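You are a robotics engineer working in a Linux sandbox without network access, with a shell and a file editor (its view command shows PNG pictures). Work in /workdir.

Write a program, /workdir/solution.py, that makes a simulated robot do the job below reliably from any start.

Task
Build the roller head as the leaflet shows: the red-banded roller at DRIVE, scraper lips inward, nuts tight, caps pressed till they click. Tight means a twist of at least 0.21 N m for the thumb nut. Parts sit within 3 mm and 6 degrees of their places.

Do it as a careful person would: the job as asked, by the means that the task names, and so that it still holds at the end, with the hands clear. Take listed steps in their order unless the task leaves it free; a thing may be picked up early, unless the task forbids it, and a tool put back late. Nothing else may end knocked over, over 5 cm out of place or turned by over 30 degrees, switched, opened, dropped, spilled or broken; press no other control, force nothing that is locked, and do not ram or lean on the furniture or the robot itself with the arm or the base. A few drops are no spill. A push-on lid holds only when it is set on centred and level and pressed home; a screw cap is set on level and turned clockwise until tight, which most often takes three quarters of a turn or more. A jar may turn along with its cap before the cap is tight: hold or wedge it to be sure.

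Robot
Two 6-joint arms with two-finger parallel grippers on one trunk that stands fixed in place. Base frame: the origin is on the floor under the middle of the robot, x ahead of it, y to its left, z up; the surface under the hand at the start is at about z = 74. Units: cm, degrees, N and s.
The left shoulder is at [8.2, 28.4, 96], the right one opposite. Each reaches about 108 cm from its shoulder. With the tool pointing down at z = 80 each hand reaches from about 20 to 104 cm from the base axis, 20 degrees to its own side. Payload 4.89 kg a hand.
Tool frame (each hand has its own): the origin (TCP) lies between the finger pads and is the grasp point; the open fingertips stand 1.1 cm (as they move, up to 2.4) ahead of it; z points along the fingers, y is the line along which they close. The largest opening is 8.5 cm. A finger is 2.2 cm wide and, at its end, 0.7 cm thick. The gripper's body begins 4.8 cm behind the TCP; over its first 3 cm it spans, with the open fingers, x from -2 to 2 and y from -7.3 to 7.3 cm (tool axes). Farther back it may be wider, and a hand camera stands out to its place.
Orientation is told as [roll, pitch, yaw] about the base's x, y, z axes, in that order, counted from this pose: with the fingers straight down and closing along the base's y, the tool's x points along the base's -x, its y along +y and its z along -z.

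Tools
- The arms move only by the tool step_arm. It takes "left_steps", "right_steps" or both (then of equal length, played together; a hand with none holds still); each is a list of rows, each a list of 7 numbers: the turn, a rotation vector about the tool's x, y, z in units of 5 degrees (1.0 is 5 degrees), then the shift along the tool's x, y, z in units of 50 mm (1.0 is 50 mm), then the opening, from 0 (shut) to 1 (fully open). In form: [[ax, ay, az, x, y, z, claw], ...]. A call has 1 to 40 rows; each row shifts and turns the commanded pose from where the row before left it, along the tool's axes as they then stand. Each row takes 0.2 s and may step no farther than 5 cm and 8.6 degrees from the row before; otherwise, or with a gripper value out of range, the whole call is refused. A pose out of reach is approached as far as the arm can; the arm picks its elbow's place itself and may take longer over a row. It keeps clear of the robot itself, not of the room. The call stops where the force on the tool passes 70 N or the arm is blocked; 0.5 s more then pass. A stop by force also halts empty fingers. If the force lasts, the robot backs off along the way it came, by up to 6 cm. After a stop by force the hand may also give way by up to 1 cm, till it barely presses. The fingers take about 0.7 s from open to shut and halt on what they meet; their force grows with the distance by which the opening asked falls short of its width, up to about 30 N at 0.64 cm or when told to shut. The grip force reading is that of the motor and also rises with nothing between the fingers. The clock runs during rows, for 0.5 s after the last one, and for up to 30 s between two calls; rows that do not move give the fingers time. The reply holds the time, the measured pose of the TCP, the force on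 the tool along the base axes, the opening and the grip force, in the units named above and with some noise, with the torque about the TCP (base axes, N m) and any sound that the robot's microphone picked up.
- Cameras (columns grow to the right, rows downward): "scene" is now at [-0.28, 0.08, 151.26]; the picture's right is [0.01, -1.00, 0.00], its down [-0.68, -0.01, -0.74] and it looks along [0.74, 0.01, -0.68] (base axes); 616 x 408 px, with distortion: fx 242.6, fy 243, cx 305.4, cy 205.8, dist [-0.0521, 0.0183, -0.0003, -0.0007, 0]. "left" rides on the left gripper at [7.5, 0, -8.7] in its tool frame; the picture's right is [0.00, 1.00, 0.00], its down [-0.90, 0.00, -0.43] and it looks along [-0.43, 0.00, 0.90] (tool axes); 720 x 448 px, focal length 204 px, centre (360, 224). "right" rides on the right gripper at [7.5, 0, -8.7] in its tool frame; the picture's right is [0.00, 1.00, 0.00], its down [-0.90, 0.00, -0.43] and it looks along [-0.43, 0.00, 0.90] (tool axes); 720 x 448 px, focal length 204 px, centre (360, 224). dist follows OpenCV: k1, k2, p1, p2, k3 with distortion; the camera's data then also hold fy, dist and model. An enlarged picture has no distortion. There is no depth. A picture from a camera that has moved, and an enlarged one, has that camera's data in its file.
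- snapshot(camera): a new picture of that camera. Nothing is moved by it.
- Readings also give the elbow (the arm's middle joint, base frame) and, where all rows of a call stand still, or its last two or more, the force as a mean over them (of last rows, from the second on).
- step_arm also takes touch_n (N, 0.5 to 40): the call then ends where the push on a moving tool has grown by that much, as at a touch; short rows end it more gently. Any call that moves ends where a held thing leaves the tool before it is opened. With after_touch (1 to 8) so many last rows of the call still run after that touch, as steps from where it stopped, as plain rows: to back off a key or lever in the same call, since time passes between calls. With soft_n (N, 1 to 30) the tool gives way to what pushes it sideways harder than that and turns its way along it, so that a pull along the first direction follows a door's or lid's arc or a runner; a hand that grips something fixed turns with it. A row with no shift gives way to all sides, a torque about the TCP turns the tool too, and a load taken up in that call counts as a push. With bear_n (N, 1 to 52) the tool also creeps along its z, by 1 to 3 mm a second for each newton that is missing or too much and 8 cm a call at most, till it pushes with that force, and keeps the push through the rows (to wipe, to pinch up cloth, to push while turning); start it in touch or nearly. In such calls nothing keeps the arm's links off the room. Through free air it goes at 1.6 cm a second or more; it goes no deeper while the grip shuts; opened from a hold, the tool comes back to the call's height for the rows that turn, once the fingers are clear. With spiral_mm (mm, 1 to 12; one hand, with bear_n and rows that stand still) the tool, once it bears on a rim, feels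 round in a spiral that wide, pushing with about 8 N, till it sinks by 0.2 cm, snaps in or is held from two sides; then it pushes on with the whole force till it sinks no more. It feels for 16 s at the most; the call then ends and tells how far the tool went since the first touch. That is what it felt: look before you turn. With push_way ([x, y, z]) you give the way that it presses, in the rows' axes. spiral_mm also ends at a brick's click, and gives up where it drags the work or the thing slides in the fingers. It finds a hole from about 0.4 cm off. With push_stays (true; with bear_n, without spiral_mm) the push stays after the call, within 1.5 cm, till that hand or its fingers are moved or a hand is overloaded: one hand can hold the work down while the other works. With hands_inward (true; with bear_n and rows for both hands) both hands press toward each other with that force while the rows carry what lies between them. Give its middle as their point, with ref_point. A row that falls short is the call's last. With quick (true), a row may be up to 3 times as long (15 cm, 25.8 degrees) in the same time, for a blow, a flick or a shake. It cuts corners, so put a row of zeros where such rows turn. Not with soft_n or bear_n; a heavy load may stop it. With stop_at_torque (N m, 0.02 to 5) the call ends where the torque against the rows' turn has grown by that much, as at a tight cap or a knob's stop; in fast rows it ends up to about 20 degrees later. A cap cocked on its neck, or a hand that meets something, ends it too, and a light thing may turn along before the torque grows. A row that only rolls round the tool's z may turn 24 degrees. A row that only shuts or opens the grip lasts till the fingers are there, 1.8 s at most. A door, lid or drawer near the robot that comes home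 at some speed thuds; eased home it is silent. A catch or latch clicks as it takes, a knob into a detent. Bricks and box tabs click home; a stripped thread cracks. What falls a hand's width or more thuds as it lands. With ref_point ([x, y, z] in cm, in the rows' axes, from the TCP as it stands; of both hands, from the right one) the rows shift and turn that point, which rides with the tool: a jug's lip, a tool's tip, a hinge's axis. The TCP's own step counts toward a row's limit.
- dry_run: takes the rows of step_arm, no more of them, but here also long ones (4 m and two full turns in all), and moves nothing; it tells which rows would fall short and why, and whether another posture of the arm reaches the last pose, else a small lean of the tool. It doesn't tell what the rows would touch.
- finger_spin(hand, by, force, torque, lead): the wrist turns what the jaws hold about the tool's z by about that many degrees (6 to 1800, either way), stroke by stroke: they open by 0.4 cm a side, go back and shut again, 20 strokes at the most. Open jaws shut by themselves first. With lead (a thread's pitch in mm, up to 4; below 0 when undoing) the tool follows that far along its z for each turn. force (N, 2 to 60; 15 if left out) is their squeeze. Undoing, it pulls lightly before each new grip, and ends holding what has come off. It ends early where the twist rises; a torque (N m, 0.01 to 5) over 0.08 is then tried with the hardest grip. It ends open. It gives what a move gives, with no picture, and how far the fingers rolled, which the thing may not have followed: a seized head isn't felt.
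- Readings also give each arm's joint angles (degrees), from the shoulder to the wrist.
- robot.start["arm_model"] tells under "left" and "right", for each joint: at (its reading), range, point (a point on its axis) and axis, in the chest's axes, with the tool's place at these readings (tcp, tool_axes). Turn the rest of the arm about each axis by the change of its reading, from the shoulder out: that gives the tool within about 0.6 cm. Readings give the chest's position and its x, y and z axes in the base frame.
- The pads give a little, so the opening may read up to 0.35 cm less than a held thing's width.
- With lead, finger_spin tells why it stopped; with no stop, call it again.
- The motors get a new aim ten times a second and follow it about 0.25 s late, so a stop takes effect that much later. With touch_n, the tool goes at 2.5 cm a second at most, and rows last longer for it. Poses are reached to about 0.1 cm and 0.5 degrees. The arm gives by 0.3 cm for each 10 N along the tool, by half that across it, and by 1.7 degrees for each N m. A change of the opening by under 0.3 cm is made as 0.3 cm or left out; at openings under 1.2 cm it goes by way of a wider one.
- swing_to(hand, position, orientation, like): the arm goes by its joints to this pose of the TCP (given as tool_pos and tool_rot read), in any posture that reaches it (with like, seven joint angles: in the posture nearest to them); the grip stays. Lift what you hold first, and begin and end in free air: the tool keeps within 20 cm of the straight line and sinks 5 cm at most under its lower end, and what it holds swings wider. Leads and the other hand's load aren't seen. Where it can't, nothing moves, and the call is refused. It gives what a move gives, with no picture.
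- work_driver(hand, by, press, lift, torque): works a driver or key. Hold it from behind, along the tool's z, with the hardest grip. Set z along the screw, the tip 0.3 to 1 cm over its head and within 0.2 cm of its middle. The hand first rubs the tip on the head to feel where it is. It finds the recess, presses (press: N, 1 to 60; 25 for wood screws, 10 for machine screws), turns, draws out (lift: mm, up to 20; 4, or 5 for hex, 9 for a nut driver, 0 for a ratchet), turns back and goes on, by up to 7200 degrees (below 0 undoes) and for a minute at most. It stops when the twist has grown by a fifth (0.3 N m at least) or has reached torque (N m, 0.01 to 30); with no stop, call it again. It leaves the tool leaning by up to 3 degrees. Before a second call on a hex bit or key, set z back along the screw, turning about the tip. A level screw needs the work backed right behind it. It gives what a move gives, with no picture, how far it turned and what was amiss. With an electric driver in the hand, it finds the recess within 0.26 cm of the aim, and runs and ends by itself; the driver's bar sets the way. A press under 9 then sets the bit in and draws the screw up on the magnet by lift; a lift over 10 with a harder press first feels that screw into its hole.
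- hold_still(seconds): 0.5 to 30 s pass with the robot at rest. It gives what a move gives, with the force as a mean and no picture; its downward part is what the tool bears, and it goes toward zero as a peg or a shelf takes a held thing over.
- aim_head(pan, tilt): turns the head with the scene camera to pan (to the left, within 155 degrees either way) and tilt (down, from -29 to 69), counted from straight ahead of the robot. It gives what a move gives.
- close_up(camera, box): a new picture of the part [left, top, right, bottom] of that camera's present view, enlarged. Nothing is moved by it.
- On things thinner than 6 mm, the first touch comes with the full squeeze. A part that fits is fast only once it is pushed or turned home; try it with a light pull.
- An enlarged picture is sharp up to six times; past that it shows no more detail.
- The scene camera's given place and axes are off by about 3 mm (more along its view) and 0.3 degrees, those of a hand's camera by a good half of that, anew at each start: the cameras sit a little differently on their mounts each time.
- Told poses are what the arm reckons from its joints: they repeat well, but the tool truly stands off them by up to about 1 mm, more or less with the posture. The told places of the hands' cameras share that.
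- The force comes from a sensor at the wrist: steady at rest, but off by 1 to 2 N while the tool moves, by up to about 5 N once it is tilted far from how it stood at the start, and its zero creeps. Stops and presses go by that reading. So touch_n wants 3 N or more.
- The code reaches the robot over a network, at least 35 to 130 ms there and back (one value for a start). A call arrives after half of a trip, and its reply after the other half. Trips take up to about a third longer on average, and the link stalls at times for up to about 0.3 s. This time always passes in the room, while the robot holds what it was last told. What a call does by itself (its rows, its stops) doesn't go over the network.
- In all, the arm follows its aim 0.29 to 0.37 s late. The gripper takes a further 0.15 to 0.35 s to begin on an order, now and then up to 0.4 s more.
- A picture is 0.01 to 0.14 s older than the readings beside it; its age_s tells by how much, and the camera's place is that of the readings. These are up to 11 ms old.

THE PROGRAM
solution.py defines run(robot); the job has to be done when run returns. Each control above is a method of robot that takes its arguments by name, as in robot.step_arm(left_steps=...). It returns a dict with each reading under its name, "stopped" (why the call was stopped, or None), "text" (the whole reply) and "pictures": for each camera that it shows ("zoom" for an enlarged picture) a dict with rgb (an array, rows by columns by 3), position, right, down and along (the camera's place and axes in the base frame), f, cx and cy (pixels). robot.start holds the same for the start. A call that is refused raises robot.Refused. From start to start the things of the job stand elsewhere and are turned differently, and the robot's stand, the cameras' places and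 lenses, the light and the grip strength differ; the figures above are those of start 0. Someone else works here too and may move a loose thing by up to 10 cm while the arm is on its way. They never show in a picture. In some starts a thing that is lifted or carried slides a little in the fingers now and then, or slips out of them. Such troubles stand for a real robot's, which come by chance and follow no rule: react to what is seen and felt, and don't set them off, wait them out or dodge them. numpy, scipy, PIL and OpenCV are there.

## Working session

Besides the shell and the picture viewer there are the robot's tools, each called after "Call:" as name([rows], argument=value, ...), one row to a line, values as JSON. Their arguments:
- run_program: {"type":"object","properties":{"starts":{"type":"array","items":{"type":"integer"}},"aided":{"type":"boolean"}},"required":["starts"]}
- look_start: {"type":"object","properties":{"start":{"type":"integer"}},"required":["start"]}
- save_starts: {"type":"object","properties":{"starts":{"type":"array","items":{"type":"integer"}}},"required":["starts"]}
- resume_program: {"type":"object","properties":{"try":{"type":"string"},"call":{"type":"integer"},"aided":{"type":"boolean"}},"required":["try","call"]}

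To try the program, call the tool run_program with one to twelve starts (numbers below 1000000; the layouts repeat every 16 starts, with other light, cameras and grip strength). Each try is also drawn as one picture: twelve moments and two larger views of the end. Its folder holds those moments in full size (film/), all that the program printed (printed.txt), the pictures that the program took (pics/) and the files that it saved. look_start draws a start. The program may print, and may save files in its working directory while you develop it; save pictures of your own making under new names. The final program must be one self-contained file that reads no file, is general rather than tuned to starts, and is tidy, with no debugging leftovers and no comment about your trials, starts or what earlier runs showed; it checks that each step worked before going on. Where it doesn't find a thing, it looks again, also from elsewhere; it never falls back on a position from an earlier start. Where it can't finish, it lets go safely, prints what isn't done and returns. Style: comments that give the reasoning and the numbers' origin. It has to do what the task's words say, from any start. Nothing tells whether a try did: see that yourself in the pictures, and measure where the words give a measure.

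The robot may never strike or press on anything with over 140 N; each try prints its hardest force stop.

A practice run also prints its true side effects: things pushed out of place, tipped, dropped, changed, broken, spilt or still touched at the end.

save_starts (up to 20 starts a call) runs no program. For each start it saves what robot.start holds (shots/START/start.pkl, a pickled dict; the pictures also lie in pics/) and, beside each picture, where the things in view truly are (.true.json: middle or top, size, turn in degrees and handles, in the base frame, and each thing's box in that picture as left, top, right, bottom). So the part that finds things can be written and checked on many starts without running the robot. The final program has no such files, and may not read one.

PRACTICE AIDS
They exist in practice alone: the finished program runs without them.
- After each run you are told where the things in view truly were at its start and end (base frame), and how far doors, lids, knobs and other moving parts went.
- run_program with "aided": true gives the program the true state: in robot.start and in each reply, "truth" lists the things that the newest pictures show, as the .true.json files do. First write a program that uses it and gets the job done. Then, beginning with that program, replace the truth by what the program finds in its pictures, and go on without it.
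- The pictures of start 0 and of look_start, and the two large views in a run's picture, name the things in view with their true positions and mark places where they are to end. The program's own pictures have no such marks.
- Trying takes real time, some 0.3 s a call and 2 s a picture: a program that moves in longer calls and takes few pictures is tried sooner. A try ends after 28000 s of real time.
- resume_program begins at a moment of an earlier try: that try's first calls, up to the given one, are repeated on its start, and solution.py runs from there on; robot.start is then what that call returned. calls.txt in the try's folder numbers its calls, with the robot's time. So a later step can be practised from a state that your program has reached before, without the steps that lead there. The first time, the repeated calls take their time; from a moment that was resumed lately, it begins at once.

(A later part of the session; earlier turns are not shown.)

```bash
cd /workdir && cat src/j_find.py src/k_eyes.py
```

```text
# ---------------------------------------------------------------------------
# Finding things: colour proposes places, and the edges of the models decide
# ---------------------------------------------------------------------------

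def tints(rgb):
    """For each colour of the kit, how well every pixel shows it (0 to 1).

    The light's colour cancels when all is taken relative to the wooden top.  The bounds
    enclose the values measured on each kind of part.
    """
    red, green, blue = cv2.split(np.log(cv2.GaussianBlur(rgb.astype(np.float32), (0, 0), 1) + 6))
    u, v, light = red - green, blue - green, green
    wood = (abs(u - 0.22) < 0.12) & (abs(v + 0.32) < 0.16) & (light > 4)
    usual = [np.median(value[wood]) for value in (u, v, light)] if wood.mean() > 0.02 else (0.21, -0.31, 5)
    u, v, light = u - np.float32(usual[0]), v - np.float32(usual[1]), light - np.float32(usual[2])
    grey = ramp(np.hypot(u + 0.2, v - 0.31), 0.2, 0.12)
    return {"wood": lambda: ramp(np.hypot(u, v), 0.16, 0.1),
            "purple": lambda: ramp(np.hypot(u + 0.09, v - 0.62), 0.2, 0.12),
            "white": lambda: grey * ramp(light, -0.7, -0.35),
            "grey": lambda: grey * ramp(light, 0.55, 0.2),
            "black": lambda: grey * ramp(light, 0.2, -0.2),
            "bronze": lambda: ramp(v, -0.1, -0.22) * ramp(u, -0.45, -0.3),
            "cream": lambda: ramp(u + 0.4 * v, -0.02, -0.07) * ramp(np.hypot(u, v), 0.36, 0.28)
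            * ramp(v, 0.28, 0.2),
            "blue": lambda: ramp(u, -0.25, -0.4) * ramp(v, 0.45, 0.6),
            "green": lambda: ramp(u, -0.4, -0.55) * ramp(v, 0.3, 0.15),
            "red": lambda: ramp(u, 0.3, 0.5) * ramp(v, -0.1, 0.05)}


def paint(mask, view, thing, value):
    """Fills a thing's silhouette."""
    for solid in thing.kind.shape.solids + thing.kind.shape.bulk:
        corners = np.concatenate([np.c_[solid.outline(), np.full(len(solid.outline()), z)]
                                  for z in (solid.low, solid.high)])
        pixels = np.clip(view.project(apply(thing.pose, corners)), -9000, 9000)
        cv2.fillConvexPoly(mask, cv2.convexHull(np.round(pixels).astype(np.int32)), value)


class Sighting(Thing):
    """A thing as one picture shows it.  score and colour are 0 to 1; worth ranks rivals."""

    def __init__(self, kind, guess, view, slack, belief):
        fit = Fit(kind.shape, guess, [view], slack, belief)
        if kind.twins and fit.score > 0.25:
            poses = [fit.pose] + [fit.pose @ twin for twin in kind.twins]
            # A twin that would have to stand on its head in the table is no rival.
            floor = apply(fit.pose, kind.hull)[:, 2].min() - 1
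            best = max((pose for pose in poses if apply(pose, kind.hull)[:, 2].min() > floor),
                       key=lambda pose: view.agreement(kind.shape, pose))
            if best is not fit.pose:
                fit = Fit(kind.shape, best, [view], 2 / view.scale(best[:3, 3]), belief)
        super().__init__(kind, kind.upright(fit.pose), score=fit.score)
        self.share, self.worth, self.colour = fit.share, view.agreement(kind.shape, fit.pose), 1.0
    # DEV
    def __repr__(self):  # DEV
        return f"{self.kind.name} {self.middle} tilt {self.tilt:.0f} yaw {bearing(self.pose[:3, 0]):.0f} score {self.score:.2f} share {self.share:.2f} colour {self.colour:.2f} worth {self.worth:.1f}"  # DEV


class Finder:
    """Looks for things in one picture: from the head, or from a hand that is near some focus."""

    def __init__(self, view, bench, focus=None):
        self.view, self.bench, self.own = view, bench, list(view.blockers)
        self.focus, self.near = focus, focus is not None
        self.tint = functools.lru_cache(None)(lambda colour, table=tints(view.rgb): table[colour]())
        green = cv2.GaussianBlur(view.rgb[..., 1].astype(np.float32), (0, 0), 1)
        self.relief = cv2.morphologyEx(green, cv2.MORPH_GRADIENT, np.ones((5, 5))) / (green + 20)

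    def piece(self, point, radius, without=(), scale=np.inf):
        """A piece of the picture that knows what may stand in the way of that point."""
        piece, sight = self.view.around(point, radius, scale), unit(point - self.view.eye)
        piece.blockers = self.own + [
            (thing.kind.shape, thing.pose) for thing in self.bench.things
            if thing not in without and thing.kind not in FIXTURES
            and np.linalg.norm(np.cross(thing.middle - point, sight)) < radius + thing.kind.radius]
        return piece

    def table_outline(self):
        """The corners of the large smooth stretches of wood."""
        smooth = np.uint8((self.tint("wood") > 0.5) & (self.relief < 0.16))
        _, labels, stats, _ = cv2.connectedComponentsWithStats(
            cv2.morphologyEx(smooth, cv2.MORPH_OPEN, np.ones((9, 9), np.uint8)))
        areas = stats[1:, cv2.CC_STAT_AREA]
        large = np.isin(labels, 1 + np.flatnonzero(areas > 0.1 * areas.sum()))
        hull = cv2.convexHull(cv2.findNonZero(np.uint8(large)))
        return self.view.at_height(hull[:, 0], self.bench.height)[:, :2].astype(np.float32)

    def spots(self, kind):
        """Pixels at the middle of patches of a kind's colour that nothing known accounts for."""
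        view, bench = self.view, self.bench
        free = np.zeros(view.rgb.shape[:2], np.uint8)
        top = np.concatenate([np.c_[bench.outline, np.full(len(bench.outline), bench.height + rise)]
                              for rise in (0, 1.5)])
        top = top[(top - view.eye) @ view.pose[:3, 2] > 0]
        cv2.fillConvexPoly(free, cv2.convexHull(np.clip(view.project(top), -9000, 9000).astype(np.int32)), 1)
        grounds = bench.all(*MATS)
        if self.near and kind.colour not in ("white", "grey"):  # the ledges themselves are grey
            grounds += bench.ledges()
        for thing in sorted(bench.things, key=lambda thing: thing.middle[2]):
            paint(free, view, thing, int(thing in grounds))
        patch = self.tint(kind.colour) * free
        if kind is GEAR:  # hardly paler than the wood, but toothed
            patch *= ramp(self.relief, 0.08, 0.2)
        size = kind.blob * view.scale(view.at_height(view.size / 2, bench.height))
        step = max(1, int(size / 8))
        patch = cv2.resize(patch, None, fx=1 / step, fy=1 / step, interpolation=cv2.INTER_AREA)
        inner, outer = (cv2.GaussianBlur(patch, (0, 0), width * size / step, borderType=cv2.BORDER_CONSTANT)
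                        for width in (0.3, 0.5 * kind.radius / kind.blob + 0.5))
        patch = inner - outer
        for _ in range(kind.count + 7):
            _, height, _, peak = cv2.minMaxLoc(patch)
            if height < 0.06:
                return
            yield (np.array(peak) + 0.5) * step
            cv2.circle(patch, peak, int((0.75 * size + 0.25 * size * kind.radius / kind.blob) / step), 0, -1)

    def rested(self, kind, rest, pixel, verge=0.0):
        """The pose in which a thing, resting so, has its middle on a pixel.

        It is put on a ledge if that is less than verge cm beyond the ledge's edge.
        """
        pose = rest @ shift(-kind.middle)
        rise = -apply(pose, kind.hull)[:, 2].min()
        floor = self.bench.floor(kind, self.view.at_height(pixel, self.bench.height + MAT_TOP + rise))
        for ledge in self.bench.ledges()[::-1] if kind in PARTS else ():
            solid = ledge.kind.shape.solids[0]
            top = apply(ledge.pose, [[0, 0, solid.low], [0, 0, solid.high]])[:, 2].max()
            point = apply(inverse(ledge.pose), self.view.at_height(pixel, top + rise))
            if top + rise < self.view.eye[2] and solid.side_distance(point[:2]) < verge:
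                floor = top
        return shift(self.view.at_height(pixel, floor + rise)) @ pose

    def match(self, kind, poses, window, without=()):
        """Slides each pose over the picture by up to window cm; the best place for each, best first."""
        point = np.mean([apply(pose, kind.middle) for pose in poses], 0)
        piece = self.piece(point, kind.radius + window, without, 30 / kind.radius)
        reach = int(window * piece.scale(point)) + 1
        gx, gy = piece.slopes(0)
        xx, xy, yy = (gx * gx).sum(-1), (gx * gy).sum(-1), (gy * gy).sum(-1)
        layers = []
        for angle in np.radians(np.arange(0, 180, 15)):
            across = xx * np.cos(angle) ** 2 + xy * np.sin(2 * angle) + yy * np.sin(angle) ** 2
            power = np.maximum(across - 4 * (xx + yy - across), 0).astype(np.float32)
            layers.append(cv2.blur(cv2.dilate(power / (power + 3), np.ones((2, 2))), (2, 2), anchor=(0, 0)))
        grid = np.stack(np.meshgrid(*map(np.arange, piece.size)), -1)
        layers.append(sample(self.tint(kind.colour), self.view.project(piece.eye + piece.rays(grid)))[..., 0])
        windows = np.lib.stride_tricks.sliding_window_view(
            np.pad(layers, ((0, 0), (reach, reach), (reach, reach))), (2 * reach + 1,) * 2, (1, 2))
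        found = []
        for pose in poses:
            _, pixels, normals, share = piece.outline(kind.shape, pose, 150)
            if share < 0.3 or len(pixels) < 15:
                continue
            bins = np.round(np.degrees(np.arctan2(normals[:, 1], normals[:, 0])) / 15).astype(int) % 12
            edges = windows[(bins, *np.round(pixels).astype(int).T[::-1])].mean(0)
            core = np.clip(np.round(piece.project(apply(pose, kind.core))), 0, piece.size - 1).astype(int)
            scores = edges * (0.4 + windows[(-1, *core.T[::-1])].mean(0))
            middle, best = apply(pose, kind.middle), cv2.minMaxLoc(scores)
            moved = piece.at_height(piece.project(middle) + best[3] - reach, middle[2])
            found.append((best[1], shift(moved - middle) @ pose))
        return [pose for _, pose in sorted(found, key=lambda pair: -pair[0])]

    def sight(self, kind, pose, without=()):
        """Fits a thing.  It is taken to rest flat on its floor unless the picture says otherwise."""
        # The mats' edges are rounded, and show as lines only in a coarse picture.
        piece = self.piece(apply(pose, kind.middle), kind.radius + 1, without, 5 if kind in MATS else np.inf)
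        slack = 0.06 * kind.radius + 0.05
        resting = stiffness([1.5, 1.5, 0.06], [0.3, 0.3, 8])
        leaning = stiffness([1.5, 1.5, 0.5 if self.near else 0.1], 8)  # the head cannot tell heights
        seen = Sighting(kind, pose, piece, slack, leaning if kind in PARTS else resting)
        if kind in PARTS and seen.score > 0.25:
            axis = seen.pose[:3, 2]
            flat = turn_onto(axis, axis * [0, 0, 1] if abs(axis[2]) > 0.7 else axis * [1, 1, 0]) @ seen.pose
            flat = self.rested(kind, placed(flat, 0), self.view.project(seen.middle))
            rival = Sighting(kind, flat, piece, slack / 2, resting)
            lowest = min(seen.hull(), key=lambda point: point[2])
            sunk = lowest[2] < min(self.bench.floor(BUSH, point) for point in (lowest, seen.middle)) - 0.45
            if sunk or rival.worth > seen.worth - 0.1 * abs(seen.worth):
                seen = rival
        core = apply(seen.pose, kind.core)
        core = core[piece.shows(core)] if piece.shows(core).sum() > 5 else core
        seen.colour = sample(self.tint(kind.colour), self.view.project(core)).mean()
        if kind in ROLLERS and self.banded(seen.pose, piece) == (kind is IDLE):
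            seen.colour = 0.0
        return seen

    @staticmethod
    def banded(pose, view):
        """Whether a roller is redder at its bands than 1 cm nearer its middle; None if they are hidden."""
        out, heights = np.tile(circle(36), (2, 1)), np.repeat([2.3, 9.9], 36)[:, None]
        points = apply(pose, 2.5 * out + heights * Z)
        shown = ((out @ pose[:3, :3].T * unit(view.eye - points)).sum(1) > 0.3) & view.shows(points)
        if shown.sum() < 6:
            return None
        inward = np.sign(6.1 - heights[shown]) * [1.0, -0.3, -0.15, 0, 0.15, 0.3]
        pixels = view.project(points[shown, None] + inward[..., None] * pose[:3, 2])
        tones = np.log(sample(view.rgb, pixels) + 6.0) @ [1, -1, 0]
        LOG("     red", round(np.median(tones.max(1) - tones[:, 0]), 2))
        return np.median(tones.max(1) - tones[:, 0]) > 0.15

    def best_at(self, kind, pixel, window, without=(), first=(), verge=0.0):
        """The best account of a kind of thing about a pixel, in any resting pose."""
        poses = self.match(kind, [*first, *(self.rested(kind, rest, pixel, verge) for rest in kind.rests)],
                           window, without)
        chosen = []
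        # A shape looks a little different where it has slid to, so the best are slid again.
        for pose in poses and self.match(kind, poses[:10], window / 2, without):
            if len(chosen) < 3 and all(angle_between(pose[:3, 2], other[:3, 2]) > 40
                                       or kind.radius > 4 and gap(pose, other)[1] > 25 for other in chosen):
                chosen.append(pose)
        return max((self.sight(kind, pose, without) for pose in chosen),
                   key=lambda seen: seen.worth, default=None)

    def search(self, kind):
        """Adds the missing things of a kind to the bench; a sure one ousts a doubtful one."""
        bench = self.bench
        if sum(not thing.doubtful for thing in bench.all(kind)) >= kind.count:
            return
        found = []
        for spot in self.spots(kind):
            # Close to the edge of a ledge, the thing may lie on it or below it.
            levels = {round(self.rested(kind, kind.rests[0], spot, verge)[2, 3]): verge
                      for verge in (-1, 1, 0)}
            found += [self.best_at(kind, spot, 0.6 * kind.blob + 0.2 * kind.radius, verge=verge)
                      for verge in levels.values()]
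        LOG("   ", *[seen for seen in found if seen and seen.score > 0.35])
        for seen in sorted(filter(None, found), key=lambda seen: -seen.worth):
            if not self.credible(seen):
                continue
            weakest = min(bench.all(kind), key=lambda thing: thing.score, default=None)
            if len(bench.all(kind)) == kind.count and weakest.doubtful and not seen.doubtful:
                bench.strike(weakest)
            if len(bench.all(kind)) < kind.count:
                bench.things.append(Thing(kind, seen.pose, self.settles(seen), seen.score))

    def search_mats(self):
        """The two mats differ only in their holders, so they are told apart as a pair."""
        table = [[self.best_at(kind, spot, 12) for kind in MATS]
                 for spot in itertools.islice(self.spots(MATS[0]), 2)]
        LOG("   ", *[seen for row in table for seen in row])
        pairs = [[row[column] for row, column in zip(table, order)] for order in ((0, 1), (1, 0))]
        pairs = [[seen for seen in pair if seen and seen.colour > 0.3] for pair in pairs]
        for seen in max(pairs, key=lambda pair: (len(pair), sum(seen.worth for seen in pair))):
            self.bench.things.append(Thing(seen.kind, seen.pose))
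< truncated lines 245-260 >
...68 else 0.3)
        in_reach = seen.kind in FIXTURES or np.hypot(*seen.middle[:2]) < 125
        return (seen.score > FOUND and seen.share > 0.3 and coloured and in_reach
                and self.bench.inside(seen.middle) > -1 and not (clash or printed or disproved))

    def sees(self, thing):
        """Whether enough of a thing would show here, and large enough, to be missed."""
        piece = self.piece(thing.middle, thing.kind.radius + 1, [thing])
        return piece.outline(thing.kind.shape, thing.pose, 100)[3] > 0.6 and piece.scale(thing.middle) > 9

    def settles(self, seen):
        """Whether a part's pose can be relied on: seen from near, and either clearly or head on."""
        return self.near and seen.kind in PARTS and (
            not seen.doubtful or np.linalg.norm(seen.middle - self.focus) < 5)

    def review(self, thing):
        """Corrects a thing's pose, or strikes it off if it is not where it should show."""
        kind, alone, pixel = thing.kind, [thing], self.view.project(thing.middle)
        seen = self.sight(kind, thing.pose, alone)
        # A shape also matches a bit of itself a good way off, so a poor match is sought farther.
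        for window in (1.5, max(3.0, 0.7 * kind.radius)):
            if seen.score < 0.65 or not self.credible(seen, alone) or window == 1.5 and not thing.inspected:
                other = self.best_at(kind, pixel, window, alone, [thing.pose, seen.pose])
                seen = max(filter(None, (seen, other)),
                           key=lambda seen: (self.credible(seen, alone), seen.worth))
        LOG("    review", seen, "moved", seen.middle - thing.middle)
        moved = np.linalg.norm(seen.middle - thing.middle) > 1.5
        if not self.credible(seen, alone):
            self.bench.strike(thing)
        elif self.settles(seen) or moved or not thing.inspected:
            thing.pose, thing.inspected = seen.pose, self.settles(seen)
            thing.score = seen.score if moved else max(seen.score, thing.score)

    def review_frame(self):
        """Follows the frame, and all that is built on it, if it has been pushed elsewhere."""
        bench, frame, whole = self.bench, self.bench.frame, self.bench.assembly()
        seen = self.sight(whole.kind, frame.pose, bench.standing)
        LOG("    frame", seen, seen.middle - frame.middle)
        if not frame.inspected or seen.score < FOUND or gap(seen.pose, frame.pose)[0] > 1.5:
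            # Someone may move a thing by 10 cm, so it is sought a little farther than that.
            seen = self.best_at(whole.kind, self.view.project(frame.middle), 12, bench.standing, [frame.pose])
            if seen and seen.score > FOUND:
                pose = min(seen.pose @ spins(360, 180), key=lambda pose: gap(pose, frame.pose)[1])
                distance, angle = gap(pose, frame.pose)
                if distance > 0.8 or angle > 3:  # less is left to the hand cameras, which see it better
                    bench.move_frame(pose)
                    frame.inspected = False

    def update(self):
        """Brings the loose parts on the bench into line with this picture."""
        for kind in PARTS:
            for thing in self.bench.all(kind):
                if thing.loose and self.sees(thing):
                    self.review(thing)
        for kind in (FRAME, *PARTS):
            self.search(kind)


class Eyes:
    """Decides where to look, and keeps the bench true to what the cameras show."""

    # Corners of all that can lie within the arms' reach, low at the front and tall at the back.
    SPAN = [(x, y, z) for x, z in ((54, TABLE), (114, TABLE + 19)) for y in (-68, 68)]

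    def __init__(self, link, bench, arms):
        self.bench, self.arms, self.head = bench, arms, Head(link)
        self.calibrated, self.lost = False, set()

    def make_way(self, arm=None):
        """Only one arm is ever over the table, so the two cannot meet."""
        for other in self.arms:
            if other is not arm:
                other.park()

    def survey(self):
        """Looks over the whole table from the head."""
        self.make_way()
        bench, finder = self.bench, Finder(self.head.look(self.SPAN), self.bench)
        if bench.outline is None:
            bench.outline = finder.table_outline()
            finder.search_mats()
        if bench.all(FRAME):
            finder.review_frame()
        for kind in (LEAFLET, FRAME):
            finder.search(kind)
        finder.update()

    def calibrate(self):
        """Finds how each hand camera sits on its mount, from four sides of the frame."""
        bench, frame = self.bench, self.bench.frame
        from_head, views = frame.pose, []
        for arm in self.arms:
            self.make_way(arm)
            out = unit((frame.middle - arm.linkage.base) * [1, 1, 0])
            rows, misses, reference = [], [], frame.pose
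            for roll, tilt in ((-150, 0), (-50, 15), (50, 0), (150, 15)):
                facing = turn(Z, bearing(out)) @ turn(Y, -tilt) @ turn(Z, roll) @ DOWN
                pose = arm.raised(placed(facing, frame.pose[:3, 3] - 8 * out), 24)
                if pose is None:
                    continue
                arm.travel(pose)
                views.append(arm.look(frame.hull()))
                fit = self.measure(frame, views[-1:], 0.3 if len(views) > 1 else 1.0, stiffness(1, 2))
                if fit.score < SHOWN:
                    raise Trouble("the frame is not where the head saw it")
                bench.move_frame(fit.pose)
                # A camera that truly sits off by some change shows the frame off by its opposite.
                axes, lever = views[-1].pose[:3, :3], np.radians(fit.pose[:3, 3] - views[-1].eye)
                effect = np.block([[axes, np.cross(axes.T, lever).T], [0 * axes, axes]])
                rows.append(np.c_[-effect, np.eye(6)])
                misses.append(difference(fit.pose, reference))
            # The mounts are good to 0.15 cm (more along the view) and 0.2 degrees, the robot's
            # own figures; and the frame stands level on the table.
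            belief = np.diag(1 / np.r_[0.15, 0.15, 0.35, [0.2] * 3, 3, 3, 0.08, 0.05, 0.05, 3] ** 2)
            level = placed(turn(Z, bearing(reference[:3, 0])), [*reference[:2, 3], bench.height])
            pull, noise = belief @ np.r_[np.zeros(6), difference(level, reference)], stiffness(0.015, 0.05)
            change = np.linalg.solve(belief + sum(row.T @ noise @ row for row in rows),
                                     pull + sum(row.T @ noise @ miss for row, miss in zip(rows, misses)))
            LOG("lens", change, "residual", np.abs([miss - row @ change for row, miss in zip(rows, misses)]).max(0))
            arm.lens = arm.lens @ nudged(np.eye(4), change[:6])
            bench.move_frame(nudged(reference, change[6:]))
        frame.inspected = self.calibrated = True
        # What the head got wrong about the frame, it got wrong about everything.
        error = shift((frame.pose - from_head)[:3, 3] * [1, 1, 0])
        self.head.error = error @ self.head.error
        for thing in bench.things:
            if not thing.inspected:
                thing.pose = error @ thing.pose
        self.read_labels(views)

    def follow_frame(self, attempt):
        """Measures the frame anew from near, after it has been pushed."""
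        bench = self.bench
        top = apply(bench.frame.pose, 4 * circle(8) + (STUD_TOP + 3) * Z)
        arm = self.approach(top, bench.standing, attempt)
        fit = self.measure(bench.assembly(), [arm.look(bench.frame.hull(), 2)], 1.0,
                           stiffness([1, 1, 0.03], [0.05, 0.05, 2]), bench.standing)
        if fit.score < SHOWN:
            raise Trouble("the frame is not where the head saw it")
        bench.move_frame(fit.pose)
        bench.frame.inspected = True

    def read_labels(self, views):
        """Turns the frame's x toward DRIVE, the one word on its base that is printed in red."""
        frame, redness = self.bench.frame, {}
        patch = np.array([(x, y, 0) for x in np.arange(-1.6, 1.6, 0.05) for y in np.arange(-0.7, 0.7, 0.05)])
        for end, side in itertools.product((1, -1), repeat=2):
            points = apply(frame.pose, patch + [end * AXLE, side * 3.3, BASE_TOP])
            tones = [np.log(sample(view.rgb, view.project(points)) + 6.0) @ [1, -1, 0]
                     for view in views if view.shows(points).all()]
            redness[end, side] = np.median([np.quantile(tone, 0.95) - np.median(tone) for tone in tones] or 0)
        LOG("labels", redness)
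        if max(redness, key=redness.get)[0] < 0:
            frame.pose = frame.pose @ turn(Z, 180)

    def viewpoints(self, points, without=()):
        """(arm, pose) pairs from which a hand camera sees these points, the handiest first."""
        middle, found = points.mean(0), []
        distance = 11 + points[:, 2].max() - middle[2]  # the open fingers then leave 10 cm in sight
        blockers = [thing for thing in self.bench.all(FRAME, *PARTS)
                    if thing not in without and np.linalg.norm(thing.middle - middle) < 18]
        angles = np.array(list(itertools.product((0, 15, 30, 45), (0, 90, -90, 155, -155), (0, 5, 10))))
        for arm in self.arms:
            out = shift(middle) @ turn(Z, bearing(middle - arm.linkage.base))
            poses = np.array([out @ turn(Y, -tilt) @ turn(Z, roll) @ DOWN @ shift(0, 0, -distance - more)
                              for tilt, roll, more in angles])
            costs = abs(angles) @ [1 / 25, 1 / 150, 1 / 5] + 1.5 * arm.parked
            usable = arm.reaches(poses)
            if usable.any():
                usable[usable] = arm.gaps(poses[usable], FULL_OPENING).min(0) > 1.5
            for pose, cost in zip(poses[usable], costs[usable]):
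                eye, hidden = (pose @ arm.lens)[:3, 3], np.zeros(len(points), bool)
                for thing in blockers:
                    back = inverse(thing.pose)
                    hidden |= thing.kind.shape.hides(apply(back, points), apply(back, eye))
                # From straight above, a round part looks the same either way up.
                plumb = ramp(angle_between(eye - middle, Z), 15, 5)
                found.append((cost + 8 * hidden.mean() + 2 * plumb, arm, pose))
        return [(arm, pose) for _, arm, pose in sorted(found, key=lambda entry: entry[0])]

    def peephole(self, arm, hover, points):
        """A pose near hover from which the camera sees these points past the fingers and their load."""
        offsets = np.array([Z * 0, *(far * way + Z for far in (2.5, 5, 7.5) for way in circle(8))])
        poses, merits = np.array([shift(offset) @ hover for offset in offsets]), []
        for pose, offset in zip(poses, offsets):
            view = arm.view(pose)
            view.blockers.append((arm.load.kind.shape, pose @ arm.grasp))
            merits.append(view.shows(points, 30).mean() - 0.03 * np.linalg.norm(offset))
        usable = arm.reaches(poses) & (arm.room(poses) > 1.0)
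        return poses[np.where(usable, merits, -1).argmax()]

    def glance(self, arm, point):
        """Checks and looks for loose parts round a point, from where the hand is."""
        Finder(arm.look(point[None], 11), self.bench, point).update()

    def measure(self, thing, views, slack, belief, without=()):
        """Fits one thing in close-ups, leaving out what others hide."""
        others = [(other.kind.shape, other.pose) for other in self.bench.things
                  if other not in (thing, *without) and other.kind not in FIXTURES
                  and np.linalg.norm(other.middle - thing.middle) < other.kind.radius + thing.kind.radius + 8]
        views = [View(view.rgb, view.pose, view.focal, view.centre, view.blockers + others) for view in views]
        # A wide pull can draw a thing that has not moved onto the wrong edges, so a narrow one competes.
        fit = max((Fit(thing.kind.shape, thing.pose, views, pull, belief) for pull in (0.05, slack)),
                  key=lambda fit: fit.score)
        LOG(f"    measure {thing.kind.name} score {fit.score:.2f} share {fit.share:.2f} mm/deg", difference(fit.pose, thing.pose) * [10, 10, 10, 1, 1, 1])
        return fit

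    def approach(self, points, without=(), attempt=0):
        """Brings a hand camera over some points, from another side at each attempt; gives its arm."""
        chosen = []
        for arm, pose in self.viewpoints(points, without):
            if all(gap(pose, other)[1] > 60 for _, other in chosen):
                chosen.append((arm, pose))
        if not chosen:
            raise Trouble("a place cannot be looked at from near")
        arm, pose = chosen[attempt % len(chosen)]
        self.make_way(arm)
        arm.spread(FULL_OPENING)
        arm.travel(pose)
        return arm

    def inspect(self, points, without=(), attempt=0):
        self.glance(self.approach(points, without, attempt), points.mean(0))

    def confirm(self, thing, attempt):
        """Looks at a part from near, and strikes it off if it does not show."""
        thing.inspected = False
        try:
            self.inspect(apply(thing.pose, thing.kind.core), [thing], attempt)
        finally:
            if not thing.inspected:
                self.bench.strike(thing)

    def hunt(self, kind):
        """Searches from near: behind all that is tall, on and round the frame, then everywhere."""
        bench, eye = self.bench, (self.head.error @ self.head.told)[:3, 3]
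        tops = [thing.middle for thing in bench.things
                if thing.kind not in FIXTURES and np.ptp(thing.hull()[:, 2]) > 4]
        places = [eye + (top - eye) * (eye[2] - bench.height) / (eye[2] - top[2]) for top in tops]
        for frame in bench.all(FRAME):
            nooks = [(x, y, BASE_TOP) for y in (-4, 4) for x in (-7, 0, 7)]
            places += list(apply(frame.pose, nooks + [(-12, 0, 0), (12, 0, 0), (0, 0, STUD_TOP)]))
        places += [np.array([x, y, bench.height]) for x in (68, 85, 102) for y in range(-50, 51, 20)]
        visited = []
        for place in places:
            if len(bench.all(kind)) == kind.count:
                return
            if bench.inside(place) > 0 and all(np.linalg.norm(place - other) > 4 for other in visited):
                visited.append(place)
                with contextlib.suppress(Trouble):
                    self.inspect(place + 1.5 * circle(8) + Z)
        self.lost.add(kind)

    def find(self, kind):
        """The unused things of a kind.  One that is missing may lie in the way, so it is sought first."""
        known = self.bench.all(kind)
        if len(known) < kind.count and (kind not in self.lost or all(thing.built for thing in known)):
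            self.survey()
            self.hunt(kind)
        unused = [thing for thing in self.bench.all(kind) if not thing.built]
        if not unused:
            raise Missing(f"no {kind.name} is to be seen")
        return unused
```

```bash
cd /workdir && cat src/f_body.py && sed -n 1,188p src/e_view.py && cat dev/s.sh dev/g.sh && dev/g.sh 030_start238 300 340 | cut -c1-200
```

```text
# ---------------------------------------------------------------------------
# The robot's own body.  The finger linkage was measured in pictures of the gripper.
# ---------------------------------------------------------------------------

FULL_OPENING = 8.5
PAD = 1.1  # half the width of a finger
LENS = shift(7.5, 0, -8.7) @ turn(Y, -25.5) @ turn(Z, 90)  # the hand camera in the tool's axes
SIDEWAYS = turn(X + Y + Z, 120)  # for outlines drawn in the tool's y and z


def fingertip(opening):
    """How far the tips stand ahead of the TCP: the fingers swing on 5.75 cm links."""
    return np.sqrt(5.75 ** 2 - (opening / 2 - 0.57) ** 2) - 3.3


def finger_links(opening):
    """One finger's links as (end, end, half width, half thickness), the ends in y and z."""
    y, tip, shut = opening / 2, fingertip(opening), 1 - opening / FULL_OPENING
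    inner, outer = (y + 0.75, tip - 4.45), (y + 2.55, tip - 5.1)
    knuckle = (6.2 - 0.7 * shut, 2.4 * shut - 8.7)
    return [(inner, (1.3, -7.75), 1.95, 0.65), (inner, outer, 1.35, 0.75),
            (outer, knuckle, 1.35, 0.8), (knuckle, (3.1, -8.4), 1.35, 0.9)]


@functools.lru_cache(maxsize=None)
def hand_balls(opening):
    """Balls (x, y, z, radius) that fill the hand.  The pads are bare points, to be exact."""
    finger = [(x, opening / 2 + side * (0.75 + 0.19 * back), fingertip(opening) - back, 0)
              for back in (0, 0.6, 1.3, 2.1, 2.9, 3.7) for side in (0, 1)
              for x in np.linspace(-PAD, PAD, 4 if back < 1 else 3)]
    for a, b, half, radius in finger_links(opening):
        finger += [(x, *point, radius) for point in np.linspace(a, b, 4)
                   for x in (radius - half, half - radius)]
    body = [(x, y, -5.9, 1.1) for x in (-1, 0, 1) for y in (-1.4, 0, 1.4)]  # the palm, 4.8 cm back
    body += [(x, y, -7.9, 1.7) for x in (-2, 0, 2) for y in (-2, 0, 2)]
    body += [(0, 0, z, 4.6) for z in (-11.5, -14.5, -18)]
    body += [(-4.6, y, z, 2.0) for y in (-1.2, 1.2) for z in (-9.4, -12)]
    body += [(8.7, 0, -10.1, 2.5), (5.8, 0, -11, 2.2)]  # the camera and its bracket
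    return np.concatenate([finger, np.array(finger) * [1, -1, 1, 1], body])


@functools.lru_cache(maxsize=None)
def finger_shape(opening):
    """Both fingers as they block the hand camera's sight, drawn 2 mm larger, in SIDEWAYS axes."""
    y, tip = opening / 2, fingertip(opening)
    pieces = [([(y - 0.12, tip + 0.2), (y - 0.12, tip - 4.4), (y + 1.8, tip - 4.4),
                (y + 0.95, tip + 0.2)], PAD), (rectangle(4, 6, 2, -9.2), 3.0)]
    for a, b, half, radius in finger_links(opening):
        along = unit(np.subtract(b, a)) * (radius + 0.1)
        across = along @ [[0, 1], [-1, 0]]
        pieces.append(([a - along - across, b + along - across, b + along + across,
                        a - along + across], half))
    shape = Shape()
    for corners, half in pieces:
        for outline in (np.array(corners), np.array(corners)[::-1] * [-1, 1]):
            shape.solids.append(Prism(outline, -half - 0.2, half + 0.2))
    return shape


def points_as_balls(points):
    return np.c_[points, np.zeros(len(points))]


def carried(poses, balls):
    """Balls at each of several poses: an array of poses by balls by 4."""
    out = np.empty((len(poses), balls.shape[-2], 4), np.float32)
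    out[..., :3] = balls[..., :3] @ poses[:, :3, :3].transpose(0, 2, 1) + poses[:, None, :3, 3]
    out[..., 3] = balls[..., 3]
    return out


def arm_balls(linkage, joints):
    """Balls along the forearm and round the three wrist housings, for an array of postures."""
    mix = np.array([[0.45, 0.55, 0, 0], [0.3, 0.7, 0, 0], [0.15, 0.85, 0, 0], [0, 1, 0, 0],
                    [0, 0.5, 0.5, 0], [0, 0, 1, 0], [0, 0, 0.5, 0.5], [0, 0, 0, 1]])
    centres = mix @ linkage.frames(joints)[1]
    radii = np.broadcast_to([5.5, 5.5, 5.5, 7.2, 5.5, 7.2, 5.5, 7.2], centres.shape[:-1])
    return np.concatenate([centres, radii[..., None]], -1).astype(np.float32)


# ---------------------------------------------------------------------------
# Pictures, and fitting a shape's edges to them
# ---------------------------------------------------------------------------

def sample(image, pixels):
    """Bilinear values at an array of pixel positions."""
    flat = np.asarray(pixels, np.float32).reshape(-1, 2)
    pad = -len(flat) % 256  # remap wants a map with short sides
    grid = np.concatenate([flat, np.zeros((pad, 2), np.float32)]).reshape(-1, 256, 2)
    values = cv2.remap(image, grid, None, cv2.INTER_LINEAR, borderMode=cv2.BORDER_REPLICATE)
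    return values.reshape(len(flat) + pad, -1)[:len(flat)].reshape(*np.shape(pixels)[:-1], -1)


class View:
    """An undistorted picture with its camera, and the (shape, pose) pairs that block its sight."""

    def __init__(self, rgb, pose, focal, centre, blockers=()):
        self.rgb, self.focal, self.centre = rgb, focal, np.array(centre, float)
        self.pose, self.blockers = pose, list(blockers)
        self.size = np.array(rgb.shape[1::-1])
        self._slopes = {}

    @property
    def eye(self):
        return self.pose[:3, 3]

    def project(self, points):
        local = (np.asarray(points, float) - self.eye) @ self.pose[:3, :3]
        return local[..., :2] / np.maximum(local[..., 2:], 0.5) * self.focal + self.centre

    def scale(self, point):
        """Pixels per cm at a point."""
        return self.focal / max((point - self.eye) @ self.pose[:3, 2], 0.5)

    def rays(self, pixels):
        flat = (np.asarray(pixels, float) - self.centre) / self.focal
        return np.concatenate([flat, np.ones_like(flat[..., :1])], -1) @ self.pose[:3, :3].T

    def at_height(self, pixels, z):
        rays = self.rays(pixels)
        return self.eye + rays * (z - self.eye[2]) / np.minimum(rays[..., 2:], -0.02)

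    def around(self, point, radius, scale=np.inf):
        """The piece that shows radius cm round a point, at no more than scale pixels per cm."""
        centre, half = self.project(point), 1.3 * radius * self.scale(point) + 8
        low = np.clip(centre - half, 0, self.size - 16).astype(int)
        high = np.clip(centre + half, low + 16, self.size).astype(int)
        rgb, shrink = self.rgb[low[1]:high[1], low[0]:high[0]], min(1, scale / self.scale(point))
        if shrink < 1:
            rgb = cv2.resize(rgb, None, fx=shrink, fy=shrink, interpolation=cv2.INTER_AREA)
        return View(rgb, self.pose, self.focal * shrink, (self.centre - low + 0.5) * shrink - 0.5,
                    self.blockers)

    def shows(self, points, margin=4):
        pixels = self.project(points)
        free = ((pixels > margin) & (pixels < self.size - margin)).all(-1)
        for shape, pose in self.blockers:
            back = inverse(pose)
            free[free] = ~shape.hides(apply(back, points[free]), apply(back, self.eye))
        return free

    def slopes(self, level):
        """Colour gradients of the picture halved so many times, in units of the weakest edge
        that counts: well over the grain, and about 2 % of the local brightness per pixel."""
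        if level not in self._slopes:
            image = self.rgb.astype(np.float32)
            for _ in range(level):
                image = cv2.pyrDown(image)
            image = cv2.GaussianBlur(image, (0, 0), 0.7)
            pair = [cv2.Scharr(image, cv2.CV_32F, *order, scale=1 / 32)
                    for order in ((1, 0), (0, 1))]
            grain = np.quantile(np.linalg.norm(pair[0][::3, ::3], axis=-1), 0.4)
            weakest = 1.0 + 2.5 * grain + 0.015 * cv2.blur(image.mean(-1), (9, 9))
            self._slopes[level] = [slope / weakest[..., None] for slope in pair]
        return self._slopes[level]

    def edges_across(self, pixels, normals, level, reach):
        """Offsets (pixels) and weights (0 to 1) of the edges that cross each normal."""
        steps = np.arange(-reach - 1, reach + 2)
        spots = pixels[:, None] / 2 ** level + steps[:, None] * normals[:, None]
        gx, gy = (sample(slope, spots) for slope in self.slopes(level))
        nx, ny = normals[:, 0, None, None], normals[:, 1, None, None]
        across = np.linalg.norm(gx * nx + gy * ny, axis=-1)
        along = np.linalg.norm(gy * nx - gx * ny, axis=-1)[:, 1:-1]
        before, peak, after = across[:, :-2], across[:, 1:-1], across[:, 2:]
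        fine = 0.5 * (before - after) / np.minimum(before + after - 2 * peak, -1e-6)
        power = np.maximum(peak ** 2 - 4 * along ** 2, 0)  # within 27 degrees of the model's edge
        weights = np.where((peak > before) & (peak >= after), power / (power + 1), 0)
        return (steps[1:-1] + np.clip(fine, -0.5, 0.5)) * 2 ** level, weights

    def outline(self, shape, pose, limit):
        """At most limit edge points of a shape that show here, with their pixels and normals."""
        points, tangents = shape.seen_from(apply(inverse(pose), self.eye))
        points, tangents = apply(pose, points), tangents @ pose[:3, :3].T
        whole = len(points)
        if whole > limit:
            keep = np.linspace(0, whole - 1, limit).astype(int)
            points, tangents = points[keep], tangents[keep]
        pixels = self.project(points)
        ahead = self.project(points + 0.01 * tangents) - pixels
        keep = self.shows(points)
        share = keep.mean() if whole else 0.0
        keep &= np.linalg.norm(ahead, axis=1) > 0.002 * self.scale(pose[:3, 3])  # not end-on
        return points[keep], pixels[keep], unit(ahead[keep]) @ [[0, 1], [-1, 0]], share

    def agreement(self, shape, pose):
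        """The length of a shape's edges that the picture bears out, less a due for all of them."""
        _, pixels, normals, _ = self.outline(shape, pose, 3000)
        if not len(pixels):
            return 0.0
        offsets, weights = self.edges_across(pixels, normals, 0, 3)
        return ((weights * np.exp(-0.5 * offsets ** 2)).max(1) - 0.35).sum() * shape.spacing

    def rates(self, points, normals, pivot):
        """Pixels along each normal per cm of shift and per degree of turn about the pivot."""
        axes = self.pose[:3, :3]
        local = (points - self.eye) @ axes
        moved = np.c_[normals, -(normals * local[:, :2]).sum(1) / local[:, 2]] @ axes.T
        moved *= self.focal / local[:, 2:]
        return np.c_[moved, np.radians(np.cross(points - pivot, moved))]


def stiffness(shifts, turns, axes=np.eye(3)):
    """The information matrix of a belief with these spreads (cm, degrees) along given axes."""
    basis = np.kron(np.eye(2), axes)
    spreads = np.r_[np.broadcast_to(shifts, 3), np.broadcast_to(turns, 3)]
    return basis @ np.diag(1 / spreads ** 2) @ basis.T


def nudged(pose, change):
    return placed(turn(change[3:]) @ pose, pose[:3, 3] + change[:3])


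def difference(pose, reference):
    return np.r_[pose[:3, 3] - reference[:3, 3], turn_vector(pose @ inverse(reference))]


class Fit:
    """A shape's pose, drawn from a guess onto the edges in some views.

    Every edge sample is shared softly among the picture edges near it, and the pull narrows
    from about slack (cm) to one pixel.  score is the share of samples that end on an edge,
    share the part of the outline that could be seen, and information what the pictures tell.
    """

    def __init__(self, shape, guess, views, slack, belief, limit=500):
        self.pose, self.score, self.share = guess, 0.0, 0.0
        self.information = np.zeros((6, 6))
        scales = [view.scale(guess[:3, 3]) for view in views]
        while True:
            spreads = [max(1.0, slack * scale) for scale in scales]
            if not self._settle(shape, views, spreads, guess, belief, limit):
                self.score = 0.0
                return
            if max(spreads) <= 1.0:
                return
            slack *= 0.55

    def _settle(self, shape, views, spreads, guess, belief, limit):
        blocks, shares = [], []
        for view, spread in zip(views, spreads):
            points, pixels, normals, share = view.outline(shape, self.pose, limit)
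            shares.append(share)
            if len(points) > 12:
                level = int(np.clip(np.log2(spread / 1.5), 0, 3))
                blocks.append((view.rates(points, normals, self.pose[:3, 3]),
                               *view.edges_across(pixels, normals, level,
                                                  int(3 * spread / 2 ** level) + 1), spread))
        self.share = max(shares)
        if not blocks:
            return False
        change, offset = np.zeros(6), difference(self.pose, guess)
        for _ in range(5):
            self.information, pull, hits = np.zeros((6, 6)), np.zeros(6), []
            for rates, offsets, weights, spread in blocks:
                near = weights * np.exp(-0.5 * ((offsets - (rates @ change)[:, None]) / spread) ** 2)
                total = near.sum(1)
                target = (near * offsets).sum(1) / np.maximum(total, 1e-9)
                # Neighbouring samples err together: a view counts as 60 of them at most.
                trust = total / (total + 0.15) * min(1, 60 / len(total)) / (0.7 * spread) ** 2
                self.information += (rates.T * trust) @ rates
                pull += (rates.T * trust) @ target
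                hits.append(near.max(1))
            change = np.linalg.solve(self.information + belief, pull - belief @ offset)
        self.pose, self.score = nudged(self.pose, change), np.concatenate(hits).mean()
        return True


#!/bin/bash
# s.sh RUNGLOB...: troubles and notable events (P=extra grep pattern)
for d in "$@"; do for r in $(ls -d /workdir/runs/$d*); do echo "== $(basename $r) $(tail -1 $r/log.txt | cut -d']' -f1)"; grep -h -E "TROUBLE|FORCED|DRAG|SEARCH [1-9]|regrasp|MOVE .* None${P:+|$P}" $r/log.txt | sed -E 's/ t[0-9]+ c[0-9]+\]/]/; s/ +/ /g; s/\[ /[/g; s/ \]/]/g; s/np.float64\(([0-9]\.[0-9]{0,2})[0-9]*\)/\1/g; s/([0-9]\.[0-9])[0-9]+/\1/g; s/TROUBLE/!/; s/ out of the fingers//; s/FORCED //; s/ from \[[^]]*\]//; s/Traceback.*//; s/ at the (.)[A-Z]* end/-\1/' | cut -c1-100 | uniq -f1 -c | sed -E 's/^ +1 //; s/^ +/x/' | head -${N:-24} | paste -sd';' ; done; done
#!/bin/bash
# g.sh RUN A B [width] [max lines]: log lines without the chatter
/workdir/dev/f.sh $1 $2 $3 ${4:-140} | grep -v -E 'settle|review|\] red [-0-9]|^\[[0-9]+\] *$|CHECKPOINT' | sed -E 's/np.float64\(([0-9]\.[0-9]{0,2})[0-9]*\)/\1/g; s/measure /m /; s/score /s/; s/ share / h/' | head -${5:-40}
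[301] m bush s0.74 h0.77 [-0.12 0.07 -0.19 0.05 1.32 0.]
[303] m frame s0.59 h0.77 [0.66 0.13 0.9 0.08 -0.1 -0.07]
[303] m frame s0.00 h0.02 [0.89 -0.24 1.14 0.02 0.02 -0.01]
[303] m idle roller s0.51 h0.21 [0.15 0.03 -0.25 0.13 0.25 1.89]
[305] m bush s0.74 h0.77 [-0.03 0.01 -0. 0.03 0.03 -0.]
[309] lowered [0.67 0.19 1.13 0. -0.58 -0.08] [0.15 -0.08 6.28] [-0.05 -0.25 -0.03] False
[312] m bush s0.54 h0.57 [1.41 0.12 0.54 -0.07 -0.56 -0.]
[312] m bush s0.54 h0.57 [1.38 0.12 -4.45 -0.06 -0.56 -0.]
[312] m bush s0.12 h0.56 [-0.8 -4.39 3.53 10.06 -1.96 -0.06]
[312] m bush s0.30 h0.70 [2.39 -1.72 -0.79 -1.89 10.51 0.06]
[312] m bush s0.27 h0.73 [-0.82 -0.01 -4.81 -0.39 10.16 0.03]
[312] m bush s0.21 h0.20 [0.57 -3.99 -1.08 -4.27 6.42 0.08]
[312] m bush s0.21 h0.16 [-5.29 -0.04 3.15 1.52 -5.24 -0.03]
[312] m bush s0.64 h0.17 [-6.73 -0.23 -1.53 -0.69 14.46 -0.04]
[312] TROUBLE the bush at the IDLE end is not in its place 
[322] frame frame [81.54 -0.6 75.45] tilt 0 yaw -178 s0.71 h0.97 colour 0.83 worth 104.3 [-0. 0.06 -0.01]
[325] m frame s0.68 [-0.11 -0.06 0.59 -0. 0. -0.07]
[335] frame frame [81.49 -0.6 75.5] tilt 0 yaw -178 s0.69 colour 0.83 worth 100.7 [-0.05 0.06 -0.02]
[337] bush [84.27 -0.6 87.2] s0.68 h0.68 colour 0.75 worth 6.5 bush [84.22 -0.58 87.26] tilt 0 yaw 0 score 0.68 share 0.71 colour 
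[339] bush [84.34 -0.66 87.13] tilt 1 yaw 0 s0.62 h0.61 colour 0.58 worth 5.2 bush [84.34 -0.66 87.13] tilt 1 yaw 0 score 0.62 sha
```

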